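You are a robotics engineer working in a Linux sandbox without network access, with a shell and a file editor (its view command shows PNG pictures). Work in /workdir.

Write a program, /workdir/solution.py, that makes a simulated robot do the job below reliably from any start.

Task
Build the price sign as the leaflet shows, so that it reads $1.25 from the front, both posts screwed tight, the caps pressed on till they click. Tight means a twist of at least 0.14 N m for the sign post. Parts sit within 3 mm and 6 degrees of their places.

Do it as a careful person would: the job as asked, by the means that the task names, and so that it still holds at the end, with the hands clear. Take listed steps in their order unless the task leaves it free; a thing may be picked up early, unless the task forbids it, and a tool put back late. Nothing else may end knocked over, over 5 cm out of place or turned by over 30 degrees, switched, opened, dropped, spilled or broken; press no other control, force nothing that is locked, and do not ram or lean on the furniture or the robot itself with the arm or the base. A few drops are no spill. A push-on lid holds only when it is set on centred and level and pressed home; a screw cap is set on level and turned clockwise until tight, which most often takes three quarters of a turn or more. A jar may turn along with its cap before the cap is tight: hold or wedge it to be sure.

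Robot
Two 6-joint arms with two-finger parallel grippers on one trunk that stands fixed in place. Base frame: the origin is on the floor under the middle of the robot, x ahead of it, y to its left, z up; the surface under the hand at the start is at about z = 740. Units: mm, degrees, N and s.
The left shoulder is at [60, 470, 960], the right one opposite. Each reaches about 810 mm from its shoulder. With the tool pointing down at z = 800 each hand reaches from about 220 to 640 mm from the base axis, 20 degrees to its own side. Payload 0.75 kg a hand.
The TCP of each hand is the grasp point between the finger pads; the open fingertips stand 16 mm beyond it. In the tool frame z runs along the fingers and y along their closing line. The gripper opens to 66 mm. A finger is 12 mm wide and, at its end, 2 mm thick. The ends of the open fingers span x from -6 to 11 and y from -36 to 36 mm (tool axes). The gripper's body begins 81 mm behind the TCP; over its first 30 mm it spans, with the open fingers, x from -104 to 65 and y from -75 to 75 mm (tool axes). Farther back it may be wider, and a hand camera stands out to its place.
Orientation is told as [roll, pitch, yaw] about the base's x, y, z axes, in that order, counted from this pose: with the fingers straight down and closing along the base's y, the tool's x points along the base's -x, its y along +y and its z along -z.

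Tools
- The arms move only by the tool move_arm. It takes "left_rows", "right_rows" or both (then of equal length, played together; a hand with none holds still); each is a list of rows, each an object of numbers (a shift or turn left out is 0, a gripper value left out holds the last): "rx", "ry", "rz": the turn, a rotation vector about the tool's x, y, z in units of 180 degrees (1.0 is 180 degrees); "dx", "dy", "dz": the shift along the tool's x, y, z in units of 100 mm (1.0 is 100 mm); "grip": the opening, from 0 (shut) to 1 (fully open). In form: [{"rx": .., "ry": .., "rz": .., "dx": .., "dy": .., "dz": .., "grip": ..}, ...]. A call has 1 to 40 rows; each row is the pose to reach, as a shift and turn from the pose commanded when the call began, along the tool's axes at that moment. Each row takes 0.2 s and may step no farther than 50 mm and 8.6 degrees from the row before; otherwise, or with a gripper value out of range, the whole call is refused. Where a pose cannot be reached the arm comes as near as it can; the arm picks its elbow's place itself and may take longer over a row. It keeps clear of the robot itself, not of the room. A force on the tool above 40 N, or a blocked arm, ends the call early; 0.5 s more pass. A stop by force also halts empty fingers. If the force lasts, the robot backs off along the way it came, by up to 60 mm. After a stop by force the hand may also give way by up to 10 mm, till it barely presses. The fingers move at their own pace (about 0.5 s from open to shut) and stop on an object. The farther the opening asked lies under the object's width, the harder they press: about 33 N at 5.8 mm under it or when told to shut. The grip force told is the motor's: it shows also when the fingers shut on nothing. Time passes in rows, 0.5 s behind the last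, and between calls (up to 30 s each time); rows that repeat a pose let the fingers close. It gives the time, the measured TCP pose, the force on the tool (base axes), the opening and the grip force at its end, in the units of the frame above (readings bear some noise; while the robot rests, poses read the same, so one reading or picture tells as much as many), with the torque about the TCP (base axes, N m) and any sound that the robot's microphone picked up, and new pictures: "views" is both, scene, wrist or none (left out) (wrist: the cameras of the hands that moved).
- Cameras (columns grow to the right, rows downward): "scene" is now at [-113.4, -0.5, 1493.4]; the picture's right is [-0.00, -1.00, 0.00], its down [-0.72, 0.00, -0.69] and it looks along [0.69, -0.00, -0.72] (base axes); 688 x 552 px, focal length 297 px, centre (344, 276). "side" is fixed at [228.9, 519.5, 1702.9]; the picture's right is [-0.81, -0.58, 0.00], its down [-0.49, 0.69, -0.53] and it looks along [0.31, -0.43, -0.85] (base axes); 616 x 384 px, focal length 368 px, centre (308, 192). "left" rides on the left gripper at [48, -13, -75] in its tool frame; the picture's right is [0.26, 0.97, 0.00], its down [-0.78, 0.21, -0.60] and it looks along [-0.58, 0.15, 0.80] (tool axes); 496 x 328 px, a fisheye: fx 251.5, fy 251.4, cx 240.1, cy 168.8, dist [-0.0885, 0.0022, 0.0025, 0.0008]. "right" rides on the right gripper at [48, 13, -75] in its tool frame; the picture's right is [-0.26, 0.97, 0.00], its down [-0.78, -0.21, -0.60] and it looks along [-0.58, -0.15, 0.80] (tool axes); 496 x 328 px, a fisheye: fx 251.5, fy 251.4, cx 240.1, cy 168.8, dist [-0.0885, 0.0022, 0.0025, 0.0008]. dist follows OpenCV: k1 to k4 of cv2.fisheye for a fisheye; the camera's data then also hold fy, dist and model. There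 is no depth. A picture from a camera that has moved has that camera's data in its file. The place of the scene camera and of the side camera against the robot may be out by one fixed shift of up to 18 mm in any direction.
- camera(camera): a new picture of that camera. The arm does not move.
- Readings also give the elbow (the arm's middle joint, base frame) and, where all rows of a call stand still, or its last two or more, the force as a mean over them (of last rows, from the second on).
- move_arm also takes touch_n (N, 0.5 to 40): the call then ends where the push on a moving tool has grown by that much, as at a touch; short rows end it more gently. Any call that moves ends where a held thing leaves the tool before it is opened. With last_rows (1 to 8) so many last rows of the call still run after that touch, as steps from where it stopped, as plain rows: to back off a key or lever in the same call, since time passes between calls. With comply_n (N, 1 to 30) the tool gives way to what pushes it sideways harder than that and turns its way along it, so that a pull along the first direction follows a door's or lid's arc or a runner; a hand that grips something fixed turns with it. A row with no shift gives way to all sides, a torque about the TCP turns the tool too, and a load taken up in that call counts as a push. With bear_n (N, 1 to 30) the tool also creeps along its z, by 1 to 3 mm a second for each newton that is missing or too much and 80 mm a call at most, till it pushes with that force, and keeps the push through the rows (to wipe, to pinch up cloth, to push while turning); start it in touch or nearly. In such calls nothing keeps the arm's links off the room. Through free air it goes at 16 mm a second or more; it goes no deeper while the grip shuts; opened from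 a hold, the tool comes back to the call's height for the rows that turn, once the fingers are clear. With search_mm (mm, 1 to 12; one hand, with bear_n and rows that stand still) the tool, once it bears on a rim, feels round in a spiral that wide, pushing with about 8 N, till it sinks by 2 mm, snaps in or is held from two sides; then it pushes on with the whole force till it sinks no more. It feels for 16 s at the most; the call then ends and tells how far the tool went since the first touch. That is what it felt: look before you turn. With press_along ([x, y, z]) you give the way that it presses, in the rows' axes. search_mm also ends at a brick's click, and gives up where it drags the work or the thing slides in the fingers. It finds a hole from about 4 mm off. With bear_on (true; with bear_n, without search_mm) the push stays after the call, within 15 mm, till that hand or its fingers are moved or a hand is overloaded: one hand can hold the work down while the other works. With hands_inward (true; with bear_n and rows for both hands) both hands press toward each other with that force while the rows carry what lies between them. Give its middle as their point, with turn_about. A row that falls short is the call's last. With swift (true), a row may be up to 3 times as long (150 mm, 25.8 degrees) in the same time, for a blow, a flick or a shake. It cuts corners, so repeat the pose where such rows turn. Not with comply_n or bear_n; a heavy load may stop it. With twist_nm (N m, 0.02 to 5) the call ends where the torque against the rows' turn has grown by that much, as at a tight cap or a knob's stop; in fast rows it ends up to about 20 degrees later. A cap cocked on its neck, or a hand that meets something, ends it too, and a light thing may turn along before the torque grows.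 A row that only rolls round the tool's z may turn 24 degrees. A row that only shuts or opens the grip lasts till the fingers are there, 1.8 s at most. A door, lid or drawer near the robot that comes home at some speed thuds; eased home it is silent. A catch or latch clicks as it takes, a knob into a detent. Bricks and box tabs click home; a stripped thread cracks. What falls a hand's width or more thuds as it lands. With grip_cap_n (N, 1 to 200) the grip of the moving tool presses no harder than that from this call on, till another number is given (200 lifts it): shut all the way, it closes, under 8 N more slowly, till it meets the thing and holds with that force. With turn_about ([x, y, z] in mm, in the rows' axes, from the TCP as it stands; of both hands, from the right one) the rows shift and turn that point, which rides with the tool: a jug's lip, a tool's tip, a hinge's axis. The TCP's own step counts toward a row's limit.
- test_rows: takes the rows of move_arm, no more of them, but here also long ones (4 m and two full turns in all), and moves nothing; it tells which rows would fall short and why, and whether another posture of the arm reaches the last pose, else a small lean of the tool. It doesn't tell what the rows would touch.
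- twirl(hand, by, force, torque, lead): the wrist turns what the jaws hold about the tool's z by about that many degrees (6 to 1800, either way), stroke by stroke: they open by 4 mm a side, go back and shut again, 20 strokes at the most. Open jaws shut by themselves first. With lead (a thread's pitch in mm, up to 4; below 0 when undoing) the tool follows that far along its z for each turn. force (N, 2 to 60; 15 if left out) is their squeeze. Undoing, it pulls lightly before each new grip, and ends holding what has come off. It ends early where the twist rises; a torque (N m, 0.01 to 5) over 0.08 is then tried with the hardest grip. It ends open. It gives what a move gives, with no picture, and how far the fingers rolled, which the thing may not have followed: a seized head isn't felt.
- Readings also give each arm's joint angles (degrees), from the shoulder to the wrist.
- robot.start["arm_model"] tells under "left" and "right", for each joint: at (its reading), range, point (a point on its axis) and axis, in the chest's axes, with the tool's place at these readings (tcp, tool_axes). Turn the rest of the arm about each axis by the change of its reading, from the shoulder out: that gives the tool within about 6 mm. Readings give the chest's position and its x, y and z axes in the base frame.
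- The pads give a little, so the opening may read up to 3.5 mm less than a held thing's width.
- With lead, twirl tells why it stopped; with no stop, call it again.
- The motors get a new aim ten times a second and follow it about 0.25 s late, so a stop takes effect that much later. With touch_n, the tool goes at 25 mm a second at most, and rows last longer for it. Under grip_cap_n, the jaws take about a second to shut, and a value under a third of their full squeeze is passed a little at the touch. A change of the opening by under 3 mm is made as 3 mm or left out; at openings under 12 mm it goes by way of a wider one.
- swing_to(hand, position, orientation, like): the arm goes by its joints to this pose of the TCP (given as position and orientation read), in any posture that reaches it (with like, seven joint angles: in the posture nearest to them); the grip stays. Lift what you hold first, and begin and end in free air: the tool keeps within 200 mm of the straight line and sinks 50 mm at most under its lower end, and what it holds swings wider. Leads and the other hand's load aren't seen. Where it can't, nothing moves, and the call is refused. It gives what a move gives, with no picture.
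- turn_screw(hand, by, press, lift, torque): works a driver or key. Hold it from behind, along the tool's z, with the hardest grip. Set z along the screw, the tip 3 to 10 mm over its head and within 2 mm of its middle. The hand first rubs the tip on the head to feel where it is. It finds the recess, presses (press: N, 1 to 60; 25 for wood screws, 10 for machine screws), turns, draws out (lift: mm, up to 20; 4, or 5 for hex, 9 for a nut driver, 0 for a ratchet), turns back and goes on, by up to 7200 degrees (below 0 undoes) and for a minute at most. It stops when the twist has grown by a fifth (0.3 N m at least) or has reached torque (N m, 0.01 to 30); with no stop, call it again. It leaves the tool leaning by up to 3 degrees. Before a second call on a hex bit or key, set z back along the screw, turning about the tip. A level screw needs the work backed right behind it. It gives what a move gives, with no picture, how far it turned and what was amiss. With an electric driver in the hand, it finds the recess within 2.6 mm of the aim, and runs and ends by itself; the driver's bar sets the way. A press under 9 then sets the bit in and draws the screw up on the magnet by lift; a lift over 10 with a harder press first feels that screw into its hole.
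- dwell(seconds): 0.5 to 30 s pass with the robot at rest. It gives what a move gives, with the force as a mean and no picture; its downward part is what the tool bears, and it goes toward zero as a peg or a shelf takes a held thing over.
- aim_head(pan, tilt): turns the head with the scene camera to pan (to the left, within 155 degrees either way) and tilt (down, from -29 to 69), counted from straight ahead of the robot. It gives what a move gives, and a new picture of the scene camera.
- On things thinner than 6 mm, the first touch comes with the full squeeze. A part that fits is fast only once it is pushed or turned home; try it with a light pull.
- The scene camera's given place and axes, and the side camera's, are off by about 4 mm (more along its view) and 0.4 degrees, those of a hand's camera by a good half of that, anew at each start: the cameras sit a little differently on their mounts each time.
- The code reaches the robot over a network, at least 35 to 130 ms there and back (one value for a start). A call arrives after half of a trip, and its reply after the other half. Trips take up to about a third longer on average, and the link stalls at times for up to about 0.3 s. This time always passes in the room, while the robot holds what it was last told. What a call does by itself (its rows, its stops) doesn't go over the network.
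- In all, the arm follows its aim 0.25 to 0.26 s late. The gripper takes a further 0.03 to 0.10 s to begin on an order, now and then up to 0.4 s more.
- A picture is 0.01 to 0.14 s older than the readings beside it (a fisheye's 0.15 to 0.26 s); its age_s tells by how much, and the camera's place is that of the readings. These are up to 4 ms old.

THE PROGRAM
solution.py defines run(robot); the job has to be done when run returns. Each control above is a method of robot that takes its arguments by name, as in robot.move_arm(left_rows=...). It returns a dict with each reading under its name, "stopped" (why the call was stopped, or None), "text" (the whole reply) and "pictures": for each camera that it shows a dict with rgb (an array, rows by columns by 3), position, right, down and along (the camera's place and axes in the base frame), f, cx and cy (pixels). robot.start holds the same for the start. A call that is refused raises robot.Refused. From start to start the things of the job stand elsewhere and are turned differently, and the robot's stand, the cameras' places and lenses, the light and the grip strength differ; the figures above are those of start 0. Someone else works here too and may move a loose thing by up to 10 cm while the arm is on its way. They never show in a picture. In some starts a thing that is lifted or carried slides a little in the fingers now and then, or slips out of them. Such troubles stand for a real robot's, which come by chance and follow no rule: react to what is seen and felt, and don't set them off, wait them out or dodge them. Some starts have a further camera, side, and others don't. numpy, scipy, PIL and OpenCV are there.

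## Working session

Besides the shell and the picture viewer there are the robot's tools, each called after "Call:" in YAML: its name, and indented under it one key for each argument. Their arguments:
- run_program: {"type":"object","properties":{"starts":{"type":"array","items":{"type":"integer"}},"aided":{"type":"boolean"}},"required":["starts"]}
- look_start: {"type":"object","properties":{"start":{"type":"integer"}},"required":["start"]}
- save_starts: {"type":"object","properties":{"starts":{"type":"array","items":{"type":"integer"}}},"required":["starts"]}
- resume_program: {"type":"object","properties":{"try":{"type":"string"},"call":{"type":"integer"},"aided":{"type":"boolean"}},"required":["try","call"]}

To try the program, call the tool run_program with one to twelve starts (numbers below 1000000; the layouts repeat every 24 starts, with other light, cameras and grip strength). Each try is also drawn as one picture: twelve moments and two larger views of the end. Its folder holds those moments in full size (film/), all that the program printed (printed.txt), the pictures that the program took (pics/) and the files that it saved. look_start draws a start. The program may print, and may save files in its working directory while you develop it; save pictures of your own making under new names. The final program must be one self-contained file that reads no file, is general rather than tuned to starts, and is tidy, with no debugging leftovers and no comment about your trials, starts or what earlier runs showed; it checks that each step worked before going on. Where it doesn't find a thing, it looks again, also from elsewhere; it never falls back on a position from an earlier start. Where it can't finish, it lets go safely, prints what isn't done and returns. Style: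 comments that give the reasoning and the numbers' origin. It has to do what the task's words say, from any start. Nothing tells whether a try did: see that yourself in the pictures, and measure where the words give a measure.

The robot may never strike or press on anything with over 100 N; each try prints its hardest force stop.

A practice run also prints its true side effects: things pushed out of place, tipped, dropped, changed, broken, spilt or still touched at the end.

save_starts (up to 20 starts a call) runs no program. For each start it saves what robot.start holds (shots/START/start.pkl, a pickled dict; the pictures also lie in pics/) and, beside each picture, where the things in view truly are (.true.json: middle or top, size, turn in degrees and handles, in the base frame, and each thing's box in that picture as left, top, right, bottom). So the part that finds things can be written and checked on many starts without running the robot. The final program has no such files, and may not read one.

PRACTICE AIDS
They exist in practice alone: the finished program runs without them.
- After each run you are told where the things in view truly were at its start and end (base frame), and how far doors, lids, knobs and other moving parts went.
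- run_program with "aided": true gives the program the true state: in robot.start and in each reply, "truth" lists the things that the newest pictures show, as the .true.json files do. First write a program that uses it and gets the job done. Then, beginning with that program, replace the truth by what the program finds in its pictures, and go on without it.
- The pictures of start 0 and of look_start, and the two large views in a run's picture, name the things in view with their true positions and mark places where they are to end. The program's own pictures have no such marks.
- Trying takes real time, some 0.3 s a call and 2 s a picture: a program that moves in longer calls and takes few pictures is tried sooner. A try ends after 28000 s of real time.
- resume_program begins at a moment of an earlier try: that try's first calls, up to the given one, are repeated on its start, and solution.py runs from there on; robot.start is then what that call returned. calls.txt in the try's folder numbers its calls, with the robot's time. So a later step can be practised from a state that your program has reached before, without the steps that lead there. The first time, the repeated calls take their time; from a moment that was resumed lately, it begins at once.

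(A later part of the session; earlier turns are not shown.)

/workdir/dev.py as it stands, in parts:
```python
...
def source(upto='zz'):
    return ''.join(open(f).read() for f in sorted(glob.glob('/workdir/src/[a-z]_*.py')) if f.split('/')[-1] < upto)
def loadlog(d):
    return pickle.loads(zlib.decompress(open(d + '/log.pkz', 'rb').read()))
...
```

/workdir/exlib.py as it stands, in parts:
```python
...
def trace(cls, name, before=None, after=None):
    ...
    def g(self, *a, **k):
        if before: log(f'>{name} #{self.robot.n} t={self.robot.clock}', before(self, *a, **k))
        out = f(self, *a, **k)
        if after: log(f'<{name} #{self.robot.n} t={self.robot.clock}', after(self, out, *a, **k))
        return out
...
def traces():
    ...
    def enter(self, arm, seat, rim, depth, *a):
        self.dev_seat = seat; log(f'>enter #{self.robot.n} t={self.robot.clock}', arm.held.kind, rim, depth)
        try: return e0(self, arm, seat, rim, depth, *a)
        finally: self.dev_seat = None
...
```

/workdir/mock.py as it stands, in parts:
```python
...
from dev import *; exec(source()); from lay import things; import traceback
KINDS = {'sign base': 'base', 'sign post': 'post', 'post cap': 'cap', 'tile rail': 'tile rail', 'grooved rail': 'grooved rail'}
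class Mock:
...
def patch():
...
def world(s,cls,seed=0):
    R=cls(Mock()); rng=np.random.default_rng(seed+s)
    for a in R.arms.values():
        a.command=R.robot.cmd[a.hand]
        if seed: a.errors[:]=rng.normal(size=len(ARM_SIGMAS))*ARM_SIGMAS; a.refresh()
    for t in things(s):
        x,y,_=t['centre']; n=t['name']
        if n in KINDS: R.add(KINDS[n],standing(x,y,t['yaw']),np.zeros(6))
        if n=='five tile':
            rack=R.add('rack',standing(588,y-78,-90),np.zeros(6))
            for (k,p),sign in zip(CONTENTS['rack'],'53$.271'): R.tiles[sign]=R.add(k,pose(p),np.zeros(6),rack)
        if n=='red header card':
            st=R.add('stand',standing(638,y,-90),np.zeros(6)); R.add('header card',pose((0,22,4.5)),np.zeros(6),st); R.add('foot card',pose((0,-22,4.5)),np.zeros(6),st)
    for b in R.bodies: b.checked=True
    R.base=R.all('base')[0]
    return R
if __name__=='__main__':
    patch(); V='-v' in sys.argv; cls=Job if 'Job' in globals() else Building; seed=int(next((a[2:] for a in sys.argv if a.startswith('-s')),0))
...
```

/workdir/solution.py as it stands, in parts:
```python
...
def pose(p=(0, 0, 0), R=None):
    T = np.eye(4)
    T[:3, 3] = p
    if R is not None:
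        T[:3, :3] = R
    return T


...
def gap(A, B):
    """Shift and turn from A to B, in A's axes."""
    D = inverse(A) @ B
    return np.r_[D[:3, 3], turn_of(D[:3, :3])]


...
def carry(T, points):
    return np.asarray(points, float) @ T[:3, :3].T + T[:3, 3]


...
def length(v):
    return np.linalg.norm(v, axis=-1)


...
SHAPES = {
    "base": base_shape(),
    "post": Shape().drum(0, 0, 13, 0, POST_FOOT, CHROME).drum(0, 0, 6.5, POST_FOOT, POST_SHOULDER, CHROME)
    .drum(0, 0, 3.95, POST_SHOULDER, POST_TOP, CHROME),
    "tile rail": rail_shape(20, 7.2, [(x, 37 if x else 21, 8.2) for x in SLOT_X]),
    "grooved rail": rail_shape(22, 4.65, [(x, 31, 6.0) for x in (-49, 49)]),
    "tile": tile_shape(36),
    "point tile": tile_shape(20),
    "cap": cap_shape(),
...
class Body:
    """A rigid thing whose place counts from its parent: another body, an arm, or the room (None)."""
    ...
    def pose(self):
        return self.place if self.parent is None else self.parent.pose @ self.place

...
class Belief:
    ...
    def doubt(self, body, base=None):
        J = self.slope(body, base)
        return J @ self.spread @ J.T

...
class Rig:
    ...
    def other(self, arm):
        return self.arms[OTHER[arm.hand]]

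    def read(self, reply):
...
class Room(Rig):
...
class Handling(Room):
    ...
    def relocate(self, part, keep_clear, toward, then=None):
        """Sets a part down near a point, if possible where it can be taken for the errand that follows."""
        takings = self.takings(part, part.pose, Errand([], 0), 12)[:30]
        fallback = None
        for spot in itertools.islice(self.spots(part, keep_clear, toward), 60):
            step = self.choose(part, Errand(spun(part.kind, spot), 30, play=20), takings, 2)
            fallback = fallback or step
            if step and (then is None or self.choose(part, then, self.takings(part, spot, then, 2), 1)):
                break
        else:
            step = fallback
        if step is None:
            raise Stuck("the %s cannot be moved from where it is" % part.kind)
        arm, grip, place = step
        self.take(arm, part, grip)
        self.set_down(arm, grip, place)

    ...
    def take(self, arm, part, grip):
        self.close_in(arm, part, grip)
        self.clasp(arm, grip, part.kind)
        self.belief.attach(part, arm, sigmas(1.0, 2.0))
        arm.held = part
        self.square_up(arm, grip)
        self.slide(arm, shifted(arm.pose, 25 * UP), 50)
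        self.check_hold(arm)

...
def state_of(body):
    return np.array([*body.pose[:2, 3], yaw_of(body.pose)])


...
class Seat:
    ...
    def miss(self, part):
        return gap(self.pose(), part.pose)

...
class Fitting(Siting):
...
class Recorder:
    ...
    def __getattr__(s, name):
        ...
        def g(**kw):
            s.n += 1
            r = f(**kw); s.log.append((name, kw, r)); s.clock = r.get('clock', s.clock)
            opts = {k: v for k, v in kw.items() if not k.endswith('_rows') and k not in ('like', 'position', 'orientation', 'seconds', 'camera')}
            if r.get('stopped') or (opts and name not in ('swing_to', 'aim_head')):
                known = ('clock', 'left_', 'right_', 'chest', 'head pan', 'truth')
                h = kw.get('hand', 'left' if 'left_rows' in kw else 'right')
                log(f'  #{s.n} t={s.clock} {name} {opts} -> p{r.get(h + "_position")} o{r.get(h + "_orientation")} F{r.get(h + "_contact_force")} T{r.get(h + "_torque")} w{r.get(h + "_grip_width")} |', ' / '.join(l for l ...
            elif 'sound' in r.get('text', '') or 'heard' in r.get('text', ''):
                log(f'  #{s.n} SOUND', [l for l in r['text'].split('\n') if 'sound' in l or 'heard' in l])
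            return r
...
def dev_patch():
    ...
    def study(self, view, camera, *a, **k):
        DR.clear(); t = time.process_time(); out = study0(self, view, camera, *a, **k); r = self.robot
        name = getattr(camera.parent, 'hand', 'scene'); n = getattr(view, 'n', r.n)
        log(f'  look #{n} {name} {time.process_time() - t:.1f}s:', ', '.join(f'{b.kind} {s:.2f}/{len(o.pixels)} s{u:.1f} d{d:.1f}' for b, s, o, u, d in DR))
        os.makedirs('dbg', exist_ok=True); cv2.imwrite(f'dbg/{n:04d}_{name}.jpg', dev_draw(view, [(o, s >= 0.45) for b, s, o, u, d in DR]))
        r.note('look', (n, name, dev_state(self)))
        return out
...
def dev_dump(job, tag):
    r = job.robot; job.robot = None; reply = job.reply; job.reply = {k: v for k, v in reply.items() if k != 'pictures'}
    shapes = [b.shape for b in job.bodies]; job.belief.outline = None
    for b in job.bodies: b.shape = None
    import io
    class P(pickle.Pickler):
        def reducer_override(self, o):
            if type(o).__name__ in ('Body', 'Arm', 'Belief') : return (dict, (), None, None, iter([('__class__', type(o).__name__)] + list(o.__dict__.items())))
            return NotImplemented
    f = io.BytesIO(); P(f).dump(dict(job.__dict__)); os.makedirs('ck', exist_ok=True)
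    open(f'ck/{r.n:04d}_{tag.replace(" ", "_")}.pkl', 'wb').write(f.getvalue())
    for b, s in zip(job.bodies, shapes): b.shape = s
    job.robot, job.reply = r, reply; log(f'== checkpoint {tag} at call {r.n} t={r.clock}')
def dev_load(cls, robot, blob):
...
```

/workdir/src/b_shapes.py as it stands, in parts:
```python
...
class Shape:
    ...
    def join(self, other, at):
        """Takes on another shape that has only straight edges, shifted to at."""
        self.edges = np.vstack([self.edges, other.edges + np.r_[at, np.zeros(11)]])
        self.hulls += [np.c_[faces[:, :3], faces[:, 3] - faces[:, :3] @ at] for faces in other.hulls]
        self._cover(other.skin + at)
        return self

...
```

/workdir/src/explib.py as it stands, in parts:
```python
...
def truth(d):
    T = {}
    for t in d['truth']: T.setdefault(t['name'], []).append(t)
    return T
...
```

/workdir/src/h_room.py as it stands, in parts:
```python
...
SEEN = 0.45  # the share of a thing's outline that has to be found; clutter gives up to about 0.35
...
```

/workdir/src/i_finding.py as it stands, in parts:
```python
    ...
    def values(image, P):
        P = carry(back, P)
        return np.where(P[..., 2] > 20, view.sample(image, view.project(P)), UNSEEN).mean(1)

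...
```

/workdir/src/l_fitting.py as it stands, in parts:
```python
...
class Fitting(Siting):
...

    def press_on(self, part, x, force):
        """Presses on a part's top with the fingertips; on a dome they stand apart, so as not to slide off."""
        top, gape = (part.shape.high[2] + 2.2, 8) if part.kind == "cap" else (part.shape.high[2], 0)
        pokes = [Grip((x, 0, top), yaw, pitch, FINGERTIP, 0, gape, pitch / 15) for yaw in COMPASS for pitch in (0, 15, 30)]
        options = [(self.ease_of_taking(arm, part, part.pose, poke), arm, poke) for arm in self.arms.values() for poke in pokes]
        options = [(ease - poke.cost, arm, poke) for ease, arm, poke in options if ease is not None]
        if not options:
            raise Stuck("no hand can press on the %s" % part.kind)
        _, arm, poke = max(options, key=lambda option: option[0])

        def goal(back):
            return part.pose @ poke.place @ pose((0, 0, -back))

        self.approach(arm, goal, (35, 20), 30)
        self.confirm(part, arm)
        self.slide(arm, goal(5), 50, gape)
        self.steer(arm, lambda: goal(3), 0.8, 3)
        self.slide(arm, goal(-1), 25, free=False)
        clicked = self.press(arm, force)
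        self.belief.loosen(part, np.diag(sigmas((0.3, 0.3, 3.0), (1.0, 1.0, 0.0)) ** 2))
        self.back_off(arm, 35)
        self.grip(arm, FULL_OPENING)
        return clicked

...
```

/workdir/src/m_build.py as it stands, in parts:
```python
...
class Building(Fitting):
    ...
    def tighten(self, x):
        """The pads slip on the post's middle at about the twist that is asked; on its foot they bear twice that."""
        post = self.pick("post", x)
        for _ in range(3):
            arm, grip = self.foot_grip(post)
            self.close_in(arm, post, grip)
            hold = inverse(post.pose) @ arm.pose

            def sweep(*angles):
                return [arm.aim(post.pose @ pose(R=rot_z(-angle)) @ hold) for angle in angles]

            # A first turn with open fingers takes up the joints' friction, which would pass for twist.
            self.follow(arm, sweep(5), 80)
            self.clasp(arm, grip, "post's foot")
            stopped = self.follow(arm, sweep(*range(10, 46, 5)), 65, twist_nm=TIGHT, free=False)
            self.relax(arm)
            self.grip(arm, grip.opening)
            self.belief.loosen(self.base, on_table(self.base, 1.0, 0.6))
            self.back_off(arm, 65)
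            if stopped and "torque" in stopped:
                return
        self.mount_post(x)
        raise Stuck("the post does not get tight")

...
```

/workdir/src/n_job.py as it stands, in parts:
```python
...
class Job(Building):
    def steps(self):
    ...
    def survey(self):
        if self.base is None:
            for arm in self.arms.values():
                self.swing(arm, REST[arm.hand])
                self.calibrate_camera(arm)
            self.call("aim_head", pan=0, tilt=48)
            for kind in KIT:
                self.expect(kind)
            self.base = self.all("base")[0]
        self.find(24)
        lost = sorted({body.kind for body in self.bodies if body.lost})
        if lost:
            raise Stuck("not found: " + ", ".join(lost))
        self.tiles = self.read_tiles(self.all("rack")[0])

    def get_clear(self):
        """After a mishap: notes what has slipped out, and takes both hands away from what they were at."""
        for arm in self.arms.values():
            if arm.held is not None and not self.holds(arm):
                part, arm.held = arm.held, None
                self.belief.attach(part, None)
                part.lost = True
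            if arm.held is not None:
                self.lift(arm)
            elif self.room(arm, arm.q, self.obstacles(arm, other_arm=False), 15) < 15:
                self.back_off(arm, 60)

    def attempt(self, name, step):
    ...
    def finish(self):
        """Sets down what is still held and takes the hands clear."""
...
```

```bash
cd /workdir; df -h . | tail -1; du -sh runs; ls runs | tail -30 | tr '\n' ' '; d=$(ls -d runs/013* | head -1); ls $d; ls $d/pics | head -8; du -sh $d/*; head -5 $d/calls.txt; cat src/c_view.py | head -70
```

```text
/dev/vda        252G  2.5G   79G   4% /
731M	runs
006_start5 007_start5 008_start5 009_start5 010_start0 010_start11 010_start18 010_start2 011_start0 012_start0 013_start0 013_start10 013_start11 013_start14 013_start2 013_start23 014_start1 014_start9 015_start100 015_start101 015_start102 015_start103 015_start104 015_start105 015_start106 015_start107 015_start96 015_start97 015_start98 015_start99 calls.txt
ck
dbg
film
film.png
log.pkz
log.txt
pics
printed.txt
solution.py
000_left.json
000_left.png
000_right.json
000_right.png
000_scene.json
000_scene.png
000_side.json
000_side.png
8.0K	runs/013_start0/calls.txt
2.0M	runs/013_start0/ck
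5.5M	runs/013_start0/dbg
2.2M	runs/013_start0/film
1.2M	runs/013_start0/film.png
16M	runs/013_start0/log.pkz
16K	runs/013_start0/log.txt
12M	runs/013_start0/pics
0	runs/013_start0/printed.txt
104K	runs/013_start0/solution.py
1 1.5 s swing_to
2 3.1 s swing_to
3 3.2 s camera
4 3.4 s camera
5 4.5 s aim_head
# ---------------------------------------------------------------------------
# Pictures, and fitting shapes to the edges in them.
# ---------------------------------------------------------------------------

GAMMA = 2.2


def ramp(value, low, high):
    return np.clip((value - low) / (high - low), 0.0, 1.0)


def traits(rgb):
    """For each stuff a number that is high on it; ratios, so that the light's strength drops out."""
    r, g, b = rgb[..., 0], rgb[..., 1], rgb[..., 2]
    blue = (b - r) / (b + r + 20)
    dark = -np.log((r + g + b) / 3 + 12)
    return np.stack([blue, (np.minimum(r, g) - b) / (g + b + 20), (r - np.maximum(g, b)) / (r + g + 20),
                     dark, np.log(np.minimum(r, b) + 12), 0 * r, blue + 0.3 * dark], -1)


class View:
    """One picture with its lens."""

    def __init__(self, picture):
        self.rgb = np.asarray(picture["rgb"], np.float32)
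        self.height, self.width = self.rgb.shape[:2]
        # The lens blurs light, not pixel values, so edges lie true only with the gamma taken out.
        self.light = cv2.GaussianBlur(self.rgb ** GAMMA, (0, 0), 0.6)
        self.f = np.array([picture["f"], picture.get("fy", picture["f"])])
        self.dist = picture.get("dist")
        self.centre = np.array([picture["cx"], picture["cy"]]) - (0.5 if self.dist is None else 0.0)
        u, _, v = np.linalg.svd(np.array([picture["right"], picture["down"], picture["along"]], float).T)
        self.given = pose(picture["position"], u @ v)
        self.likeness = None
        self.usable = np.zeros((self.height, self.width), bool)
        self.usable[3:-3, 3:-3] = True
        if self.dist is not None:
            rows, columns = np.mgrid[:self.height, :self.width]
            self.usable &= np.hypot(columns - self.centre[0], rows - self.centre[1]) < 245  # the image circle

    def _bent(self, angle):
        return angle * np.polyval(np.r_[self.dist[::-1], 1.0], angle * angle)

    def project(self, P):
        if self.dist is None:
            return P[..., :2] / np.maximum(P[..., 2:], 1e-3) * self.f + self.centre
        radius = np.maximum(length(P[..., :2]), 1e-9)
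        angle = np.minimum(np.arctan2(radius, P[..., 2]), 1.5)
        return P[..., :2] * (self._bent(angle) / radius)[..., None] * self.f + self.centre

    def rays(self, pixels):
        d = (np.asarray(pixels, float) - self.centre) / self.f
        if self.dist is None:
            return unit(np.concatenate([d, np.ones_like(d[..., :1])], -1))
        angles = np.linspace(0, 1.5, 600)
        angle = np.interp(length(d), self._bent(angles), angles)[..., None]
        return np.concatenate([unit(d) * np.sin(angle), np.cos(angle)], -1)

    def sees(self, pixels):
        u, v = np.round(pixels).astype(int).T
        inside = (u >= 0) & (u < self.width) & (v >= 0) & (v < self.height)
        return inside & self.usable[np.clip(v, 0, self.height - 1), np.clip(u, 0, self.width - 1)]

    def sample(self, image, pixels):
        pixels = pixels.astype(np.float32)
        return cv2.remap(image, pixels[..., 0], pixels[..., 1], cv2.INTER_LINEAR, borderMode=cv2.BORDER_REPLICATE)


class Outline:
    """The edge samples of one shape as a view should show them, and the edges found across each."""
```

```bash
cd /workdir; d=runs/013_start0; ls $d/pics | grep png | tr '\n' ' ' | cut -c1-600; echo; grep -E "camera|aim_head" $d/calls.txt | head -20 | tr '\n' ';'; free -g | head -2; cat $d/pics/$(ls $d/pics | grep json | sed -n 8p); python - <<'E'
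from dev import *
L=loadlog('runs/013_start0')
for c in L:
    if c[0]=='camera': print({k:(v if k not in('pictures','truth') else '..') for k,v in c[2].items()}); print({k:v for k,v in list(c[2]['pictures'].values())[0].items() if k!='rgb'}); break
for c in L:
    if c[0]=='move_arm': print(c[2]['text'][:1500]); print(c[2].keys()); break
E
```

```text
000_left.png 000_right.png 000_scene.png 000_side.png 003_left.png 004_right.png 005_scene.png 006_scene.png 009_left.png 013_right.png 017_left.png 020_left.png 027_left.png 031_left.png 038_left.png 042_left.png 045_left.png 066_left.png 070_left.png 073_left.png 094_left.png 098_left.png 101_left.png 107_left.png 113_left.png 114_right.png 117_left.png 118_right.png 131_left.png 132_right.png 144_left.png 145_right.png 155_left.png 156_right.png 166_left.png 167_right.png 180_left.png 183_left.png 192_left.png 197_left.png 198_right.png 201_left.png 202_right.png 217_left.png 220_left.png 2

3 3.2 s camera;4 3.4 s camera;5 4.5 s aim_head;6 4.6 s camera;9 7.8 s camera;12 12.1 s camera;15 17.7 s camera;18 20.5 s camera;24 26.9 s camera;27 30.3 s camera;33 38.3 s camera;36 43.2 s camera;39 46.2 s camera;56 67.5 s camera;59 71.5 s camera;62 74.3 s camera;79 96.8 s camera;82 101.8 s camera;85 104.6 s camera;90 111.3 s camera;               total        used        free      shared  buff/cache   available
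Mem:               3           0           3           0           0           3
{"position": [-115.3, -0.2, 1490.6], "right": [-0.0013, -1.0, 0.0], "down": [-0.7433, 0.001, -0.669], "along": [0.669, -0.0009, -0.7433], "f": 297.0, "cx": 344.0, "cy": 276.0, "age_s": 0.045}{'stopped': None, 'text': 'taken', 'taken': '', 'truth': '..', 'pictures': '..'}
{'position': array([ 220.4,  415. , 1114.4]), 'right': array([-0.26,  0.97,  0.  ]), 'down': array([0.78, 0.2 , 0.6 ]), 'along': array([ 0.58,  0.16, -0.8 ]), 'f': 251.5, 'cx': 240.1, 'cy': 168.8, 'fy': 251.4, 'dist': array([-0.09,  0.  ,  0.  ,  0.  ]), 'model': 'fisheye', 'age_s': 0.175}
clock: 6.6
left_position: [369.9, 269.2, 1018.4]
left_orientation: [-0.1, 0.5, -30.1]
left_contact_force: [-6.2, 4.4, -2.3]
left_torque: [0.02, 0.11, 0.0]
left_grip_width: 66.1
left_grasp_force: 0.1
left_joint angles: [32.8, 2.7, 0.0, 94.8, 0.2, 83.1, 2.7]
left_elbow: [122.0, 430.0, 1257.0]
right_position: [267.4, -430.1, 1039.5]
right_orientation: [-0.1, 0.2, -0.1]
right_contact_force: [4.8, -0.2, 0.7]
right_torque: [-0.03, -0.22, 0.04]
right_grip_width: 66.1
right_grasp_force: 0.0
right_joint angles: [10.9, -27.9, 0.0, 120.5, 0.0, 87.6, 11.0]
right_elbow: [-26.0, -487.0, 1253.0]
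left joints allow a turn about the tool's z of: [170.0, -170.0]
chest position: [0.2, -0.0, 960.2]
chest axes: [[1.0, 0.0, 0.0], [0.0, 1.0, 0.0], [0.0, 0.0, 1.0]]
head pan, tilt: [-0.1, 48.0]
dict_keys(['stopped', 'text', 'clock', 'left_position', 'left_orientation', 'left_contact_force', 'left_torque', 'left_grip_width', 'left_grasp_force', 'left_joint angles', 'left_elbow', 'right_position', 'right_orientation', 'right_contact_force', 'right_torque', 'right_grip_width', 'right_grasp_force', 'right_joint angles', 'right_elbow', "left joints allow a turn about the tool's z of", 'chest position', 'chest axes', 'head pan, tilt', 'truth', 'pictures'])
```

```bash
cd /workdir; cp src/rec.py v/rec_old.py; cat > src/rec.py <<'E'
# ---- development only ----
import pickle, zlib, time, traceback, os, base64, sys, io
np.set_printoptions(precision=2, suppress=True, linewidth=220)
LOG = open('log.txt', 'w')
def log(*a):
    print(*a, file=LOG); LOG.flush()
class TimeUp(Exception): pass
class Recorder:
    def __init__(s, robot, n=0, limit=1e9):
        s._r = robot; s.start = robot.start; s.Refused = robot.Refused; s.n = n; s.clock = 0; s.truth = {}; s.limit = limit
        s.file = open('log.pk', 'wb'); s.keep('start', {}, robot.start)
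    def keep(s, name, kw, r):
        r = dict(r)
        if r.get('pictures'): r['pictures'] = {k: dict(p, rgb=cv2.imencode('.png', np.asarray(p['rgb']), [cv2.IMWRITE_PNG_COMPRESSION, 1])[1]) for k, p in r['pictures'].items()}
        pickle.dump((name, kw, r, s.n), s.file); s.file.flush()
    def note(s, tag, data): pickle.dump(('note', tag, data, s.n), s.file)
    def __getattr__(s, name):
        f = getattr(s._r, name)
        def g(**kw):
            if s.clock > s.limit: raise TimeUp()
            s.n += 1
            try: r = f(**kw)
            except s.Refused as e: log(f'  #{s.n} REFUSED {name}', str(e)[:300]); s.n -= REFUSED_NOT_COUNTED; raise
            s.keep(name, kw, r); s.clock = r.get('clock', s.clock)
            if name == 'camera':
                for t in r.get('truth') or []: s.truth[t['name'], round(t['centre'][0] / 8), round(t['centre'][1] / 8)] = (s.n, t)
            opts = {k: v for k, v in kw.items() if not k.endswith('_rows') and k not in ('like', 'position', 'orientation', 'seconds', 'camera')}
            known = ('clock', 'left_', 'right_', 'chest', 'head pan', 'truth', 'left joints allow', 'right joints allow', 'taken')
            extra = ' / '.join(l for l in r['text'].split('\n') if not l.startswith(known))[:500]
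            if r.get('stopped') or extra or (opts and name not in ('swing_to', 'aim_head')):
                h = kw.get('hand', 'left' if 'left_rows' in kw else 'right')
                log(f'  #{s.n} t={s.clock} {name} {h} {opts} -> p{r.get(h + "_position")} F{r.get(h + "_contact_force")} T{r.get(h + "_torque")} w{r.get(h + "_grip_width")} |', extra)
            return r
        return g
REFUSED_NOT_COUNTED = 0
def dev_draw(view, outlines, scale=2, gamma=0.7):
    im = (255 * (view.rgb[..., ::-1] / 255) ** gamma).astype(np.uint8)
    im = cv2.resize(im, None, fx=scale, fy=scale, interpolation=cv2.INTER_CUBIC)
    for o, good in outlines:
        if not len(o.pixels): continue
        ok = (o.weights * (np.abs(o.offsets) < 1.0)).max(1) > 0.15
        for p, g in zip(o.pixels, ok):
            cv2.circle(im, tuple(np.round(((p + .5) * scale - .5) * 16).astype(int)), 11, ((0, 255, 0) if g else (255, 0, 255)) if good else (255, 255, 0), -1, cv2.LINE_AA, 4)
    return im[::-1, ::-1] if view.dist is not None else im
def dev_state(job):
    return dict(arms={h: (a.q.copy(), a.opening, a.pose.copy(), a.camera.pose.copy()) for h, a in job.arms.items()},
                bodies=[(b.kind, b.pose.copy(), b.lost, getattr(b.parent, 'hand', None) or (job.bodies.index(b.parent) if b.parent else None)) for b in job.bodies])
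SHORT = {'tile rail': 'Trail', 'grooved rail': 'Grail', 'point tile': 'pt', 'header card': 'head', 'foot card': 'foot'}
def dev_pickle(job):
    ids = {id(v): ('g', k) for k, v in globals().items() if isinstance(v, type) and v.__module__ == Body.__module__}
    ids.update({id(v): ('s', k) for k, v in SHAPES.items()}); ids[id(job.robot)] = ('r', 0); ids[id(job.views)] = ('v', 0)
    class P(pickle.Pickler):
        def persistent_id(self, o): return ids.get(id(o))
    reply = job.reply; job.reply = {k: v for k, v in reply.items() if k != 'pictures'}
    f = io.BytesIO(); P(f).dump(job); job.reply = reply
    return f.getvalue()
def dev_dump(job, tag):
    os.makedirs('ck', exist_ok=True); r = job.robot
    open(f'ck/{r.n:04d}_{"".join(c if c.isalnum() else "_" for c in tag)}.pkl', 'wb').write(dev_pickle(job))
def dev_load(robot, blob):
    class U(pickle.Unpickler):
        def persistent_load(self, k): return globals()[k[1]] if k[0] == 'g' else SHAPES[k[1]] if k[0] == 's' else robot if k[0] == 'r' else []
    return U(io.BytesIO(blob)).load()
def trace(cls, name, before=None, after=None):
    f = getattr(cls, name)
    def say(mark, self, g, *a, **k):
        try: log(f' {mark}{name} #{self.robot.n} t={self.robot.clock}', g(self, *a, **k))
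        except Exception as e: log('trace failed', name, repr(e))
    def g(self, *a, **k):
        if before: say('>', self, before, *a, **k)
        out = f(self, *a, **k)
        if after: say('<', self, after, out, *a, **k)
        return out
    setattr(cls, name, g)
def truth_of(R, part, far=30):
    c = carry(part.pose, (part.shape.low + part.shape.high) / 2); key = part.kind.split()[-1]
    ts = [(n, t) for n, t in R.robot.truth.values() if length(np.array(t['centre']) - c) < far and t['name'].endswith(key)]
    if not ts: return f'est {c.round(1)}'
    n, t = max(ts, key=lambda x: (x[0], -length(np.array(x[1]['centre']) - c)))
    return f"est {c.round(1)} true@{n} {t['centre']} yaw {t['yaw']} tilt {t['tilt']}"
def f2(v): return '[' + ' '.join('%.2f' % x for x in np.ravel(v)) + ']'
def dev_patch():
    study0, picture0, enter0 = Room.study, Room.picture, Fitting.enter
    def study(self, view, camera):
        t = time.process_time(); r = self.robot; name = getattr(camera.parent, 'hand', 'scene'); n = getattr(view, 'n', r.n)
        if KEEP_BELIEFS: r.note('before', (n, name, zlib.compress(dev_pickle(self), 1)))
        out = study0(self, view, camera)
        log(f'    look #{n} {name[0]}:', ', '.join(f'{SHORT.get(b.kind, b.kind)}{"*" * isinstance(b.parent, Arm)} {m.share:.2f}/{len(m.outline.pixels)} d{length(m.moved[:3]):.1f}' for b, m in out.items()))
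        os.makedirs('dbg', exist_ok=True); cv2.imwrite(f'dbg/{n:04d}_{name}.jpg', dev_draw(view, [(m.outline, m.share >= SEEN) for m in out.values()]))
        r.note('look', (n, name, dev_state(self)))
        return out
    def picture(self, arm):
        v = picture0(self, arm); v.n = self.robot.n; return v
    def enter(self, arm, seat, rim, depth, *a):
        SEAT[:] = [seat]; log(f' >enter #{self.robot.n} t={self.robot.clock}', arm.hand, arm.held.kind, rim, depth)
        try: return enter0(self, arm, seat, rim, depth, *a)
        finally: SEAT.clear()
    Room.study, Room.picture, Fitting.enter = study, picture, enter
    def wrap_it(f, name):
        def g(self, a, *x, **k):
            out = f(self, a, *x, **k)
            if SEAT and a.held: log(f'     {name} #{self.robot.n}', f2(SEAT[0].miss(a.held)), 'sd', f2(np.sqrt(np.diag(self.belief.doubt(a.held, SEAT[0].parent)))[:3]) if name != 'slide' else '', 'F', self.reply[a.hand + '_contact_force'], 'w', a.opening)
            return out
        return g
    for name, cls in (('slide', Rig), ('check_hold', Handling)): setattr(cls, name, wrap_it(getattr(cls, name), name))
    trace(Siting, 'pull', lambda R, b, st, sp: (int(sp[0, 0]), st[0], st[-1], len(st)), lambda R, o, b, st, sp: (o, state_of(b.pose)))
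    trace(Finding, 'search', None, lambda R, o, b, v, c: (b.kind, o, truth_of(R, b) if o else ''))
    trace(Finding, 'peer', lambda R, p, *a: p)
    trace(Finding, 'read_tiles', None, lambda R, o, r: {k: (t.place[0, 3].round(), t.place[1, 3].round()) for k, t in o.items()})
    trace(Handling, 'take', lambda R, a, p, g: (a.hand, p.kind, g.point, g.yaw, g.pitch, truth_of(R, p)), lambda R, o, a, p, g: (a.opening, f2(gap(pose(), p.place @ g.place))))
    trace(Handling, 'set_down', lambda R, a, g, p: (a.hand, a.held.kind, state_of(p)))
    trace(Handling, 'clasp', None, lambda R, o, a, g, w: (w, a.opening, R.reply[a.hand + '_grasp_force']))
    trace(Building, 'roll', None, lambda R, o, a, to, **k: (round(to), a.q[5].round(1), o, a.pose[:3, 3], a.opening))
    trace(Building, 'foot_grip', None, lambda R, o, p: (o[0].hand, o[1].yaw, o[1].pitch, truth_of(R, p), dict((k.kind, round(v)) for k, v in R.turned.items() if k is p)))
    trace(Fitting, 'watch', None, lambda R, o, w, t, p: (R.other(w).pose[:3, 3] - p, R.other(w).pose[:3, 2]))
    trace(Fitting, 'is_home', None, lambda R, o, p, s: (p.kind, o, f2(s.miss(p)), truth_of(R, p)))
    trace(Fitting, 'press', lambda R, a, f: (a.hand, f, a.pose[:3, 3], R.reply[a.hand + '_contact_force']), lambda R, o, a, f: (o, a.pose[:3, 3]))
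    trace(Fitting, 'press_on', lambda R, p, x, f: (p.kind, x, f))
    trace(Rig, 'relax', lambda R, a: (a.hand, a.q, 'F', R.reply[a.hand + '_contact_force'], 'T', R.reply[a.hand + '_torque'], 'w', a.opening))
    trace(Rig, 'anchor', lambda R, a: (a.hand, a.q), lambda R, o, a: a.q)
    trace(Job, 'get_clear', lambda R: [(b.kind, b.pose[:3, 3].round()) for b in R.bodies if b.lost])
SEAT, KEEP_BELIEFS, RESUME = [], True, None
def dev_main(limit=1400, tries=3, skip=(), last=None):
    def run(robot):
        global TRIES, print
        TRIES = tries; dev_patch(); r = Recorder(robot, RESUME[0] if RESUME else 0, limit); report = []; say = print
        def print(*a, file=None):
            if file: return say(*a, file=file)
            e = sys.exc_info()[1]; where = ' '.join(f.name for f in traceback.extract_tb(e.__traceback__)[1:] if f.name != 'g') if e else ''
            log(f'!! #{r.n} t={r.clock}', *a, '@', where); report.append(' '.join(map(str, a))[:90])
        try:
            R = dev_load(r, RESUME[1]) if RESUME else Job(r)
            for i, (name, step) in enumerate(R.steps()):
                if i < getattr(R, 'dev_step', 0) or any(s in name for s in skip): continue
                R.dev_step = i; dev_dump(R, name); log(f'== {name} #{r.n} t={r.clock} cpu={time.process_time():.0f}')
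                if not R.attempt(name, step):
                    report.append('FAILED ' + name); log('FAILED', name)
                    if i < 4 or any(a.held for a in R.arms.values()): break
                if last and last in name: break
            log(f'== finish #{r.n} t={r.clock}'); R.finish()
            for b in R.bodies: log('   end', b.kind, f2(gap(R.base.pose, b.pose)), truth_of(R, b))
        except Exception as e: log(traceback.format_exc()); report.append('EXC ' + repr(e)[:100])
        say(f't={r.clock}', '; '.join(report))
    return run
E
cat > mk.py <<'E'
# mk.py 'dev_main args' [checkpoint.pkl]: development solution.py ;  mk.py final
import sys, base64, zlib
from dev import source
s = source()
if sys.argv[1] != 'final':
    s += open('/workdir/src/rec.py').read()
    if len(sys.argv) > 2:
        s += "RESUME = (%d, zlib.decompress(base64.b64decode(%r)))\n" % (int(sys.argv[2].split('/')[-1][:4]), base64.b64encode(zlib.compress(open(sys.argv[2], 'rb').read())))
    s += open(sys.argv[1]).read() if sys.argv[1].endswith('.py') else 'run = dev_main(%s)\n' % sys.argv[1]
open('/workdir/solution.py', 'w').write(s); compile(s, 'solution.py', 'exec'); print(len(s))
E
cat >> dev.py <<'E'
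def stream(d):
    """records (name, kw, reply, n) of a run's log.pk; pictures stay PNG until pic()"""
    with open(d + '/log.pk', 'rb') as f:
        while True:
            try: yield pickle.load(f)
            except (EOFError, pickle.UnpicklingError): return
def pic(p):
    import cv2
    return dict(p, rgb=cv2.imdecode(p['rgb'], 1))
E
cat > /tmp/t.py <<'E'
import sys; sys.path.insert(0,'/workdir'); sys.argv=['x']
import os; os.chdir('/workdir')
exec(open('mock.py').read().split("if __name__")[0]); os.chdir('/tmp'); exec(open('/workdir/src/rec.py').read()); patch(); dev_patch()
R=world(14,Job); R.robot=Recorder(R.robot); R.robot._r.__class__.q=None
b=dev_pickle(R); print(len(b), len(zlib.compress(b,1))); t=time.time(); zlib.compress(dev_pickle(R),1); print(time.time()-t); R2=dev_load(R.robot,b); print(R2.base.pose, R2.base in R2.bodies)
E
python /tmp/t.py; python mk.py 'limit=1300,tries=3'
```

```text
302545 4375
0.0010128021240234375
[[  0.99   0.16   0.   511.  ]
 [ -0.16   0.99   0.    88.  ]
 [  0.     0.     1.   740.  ]
 [  0.     0.     0.     1.  ]] True
140255
```

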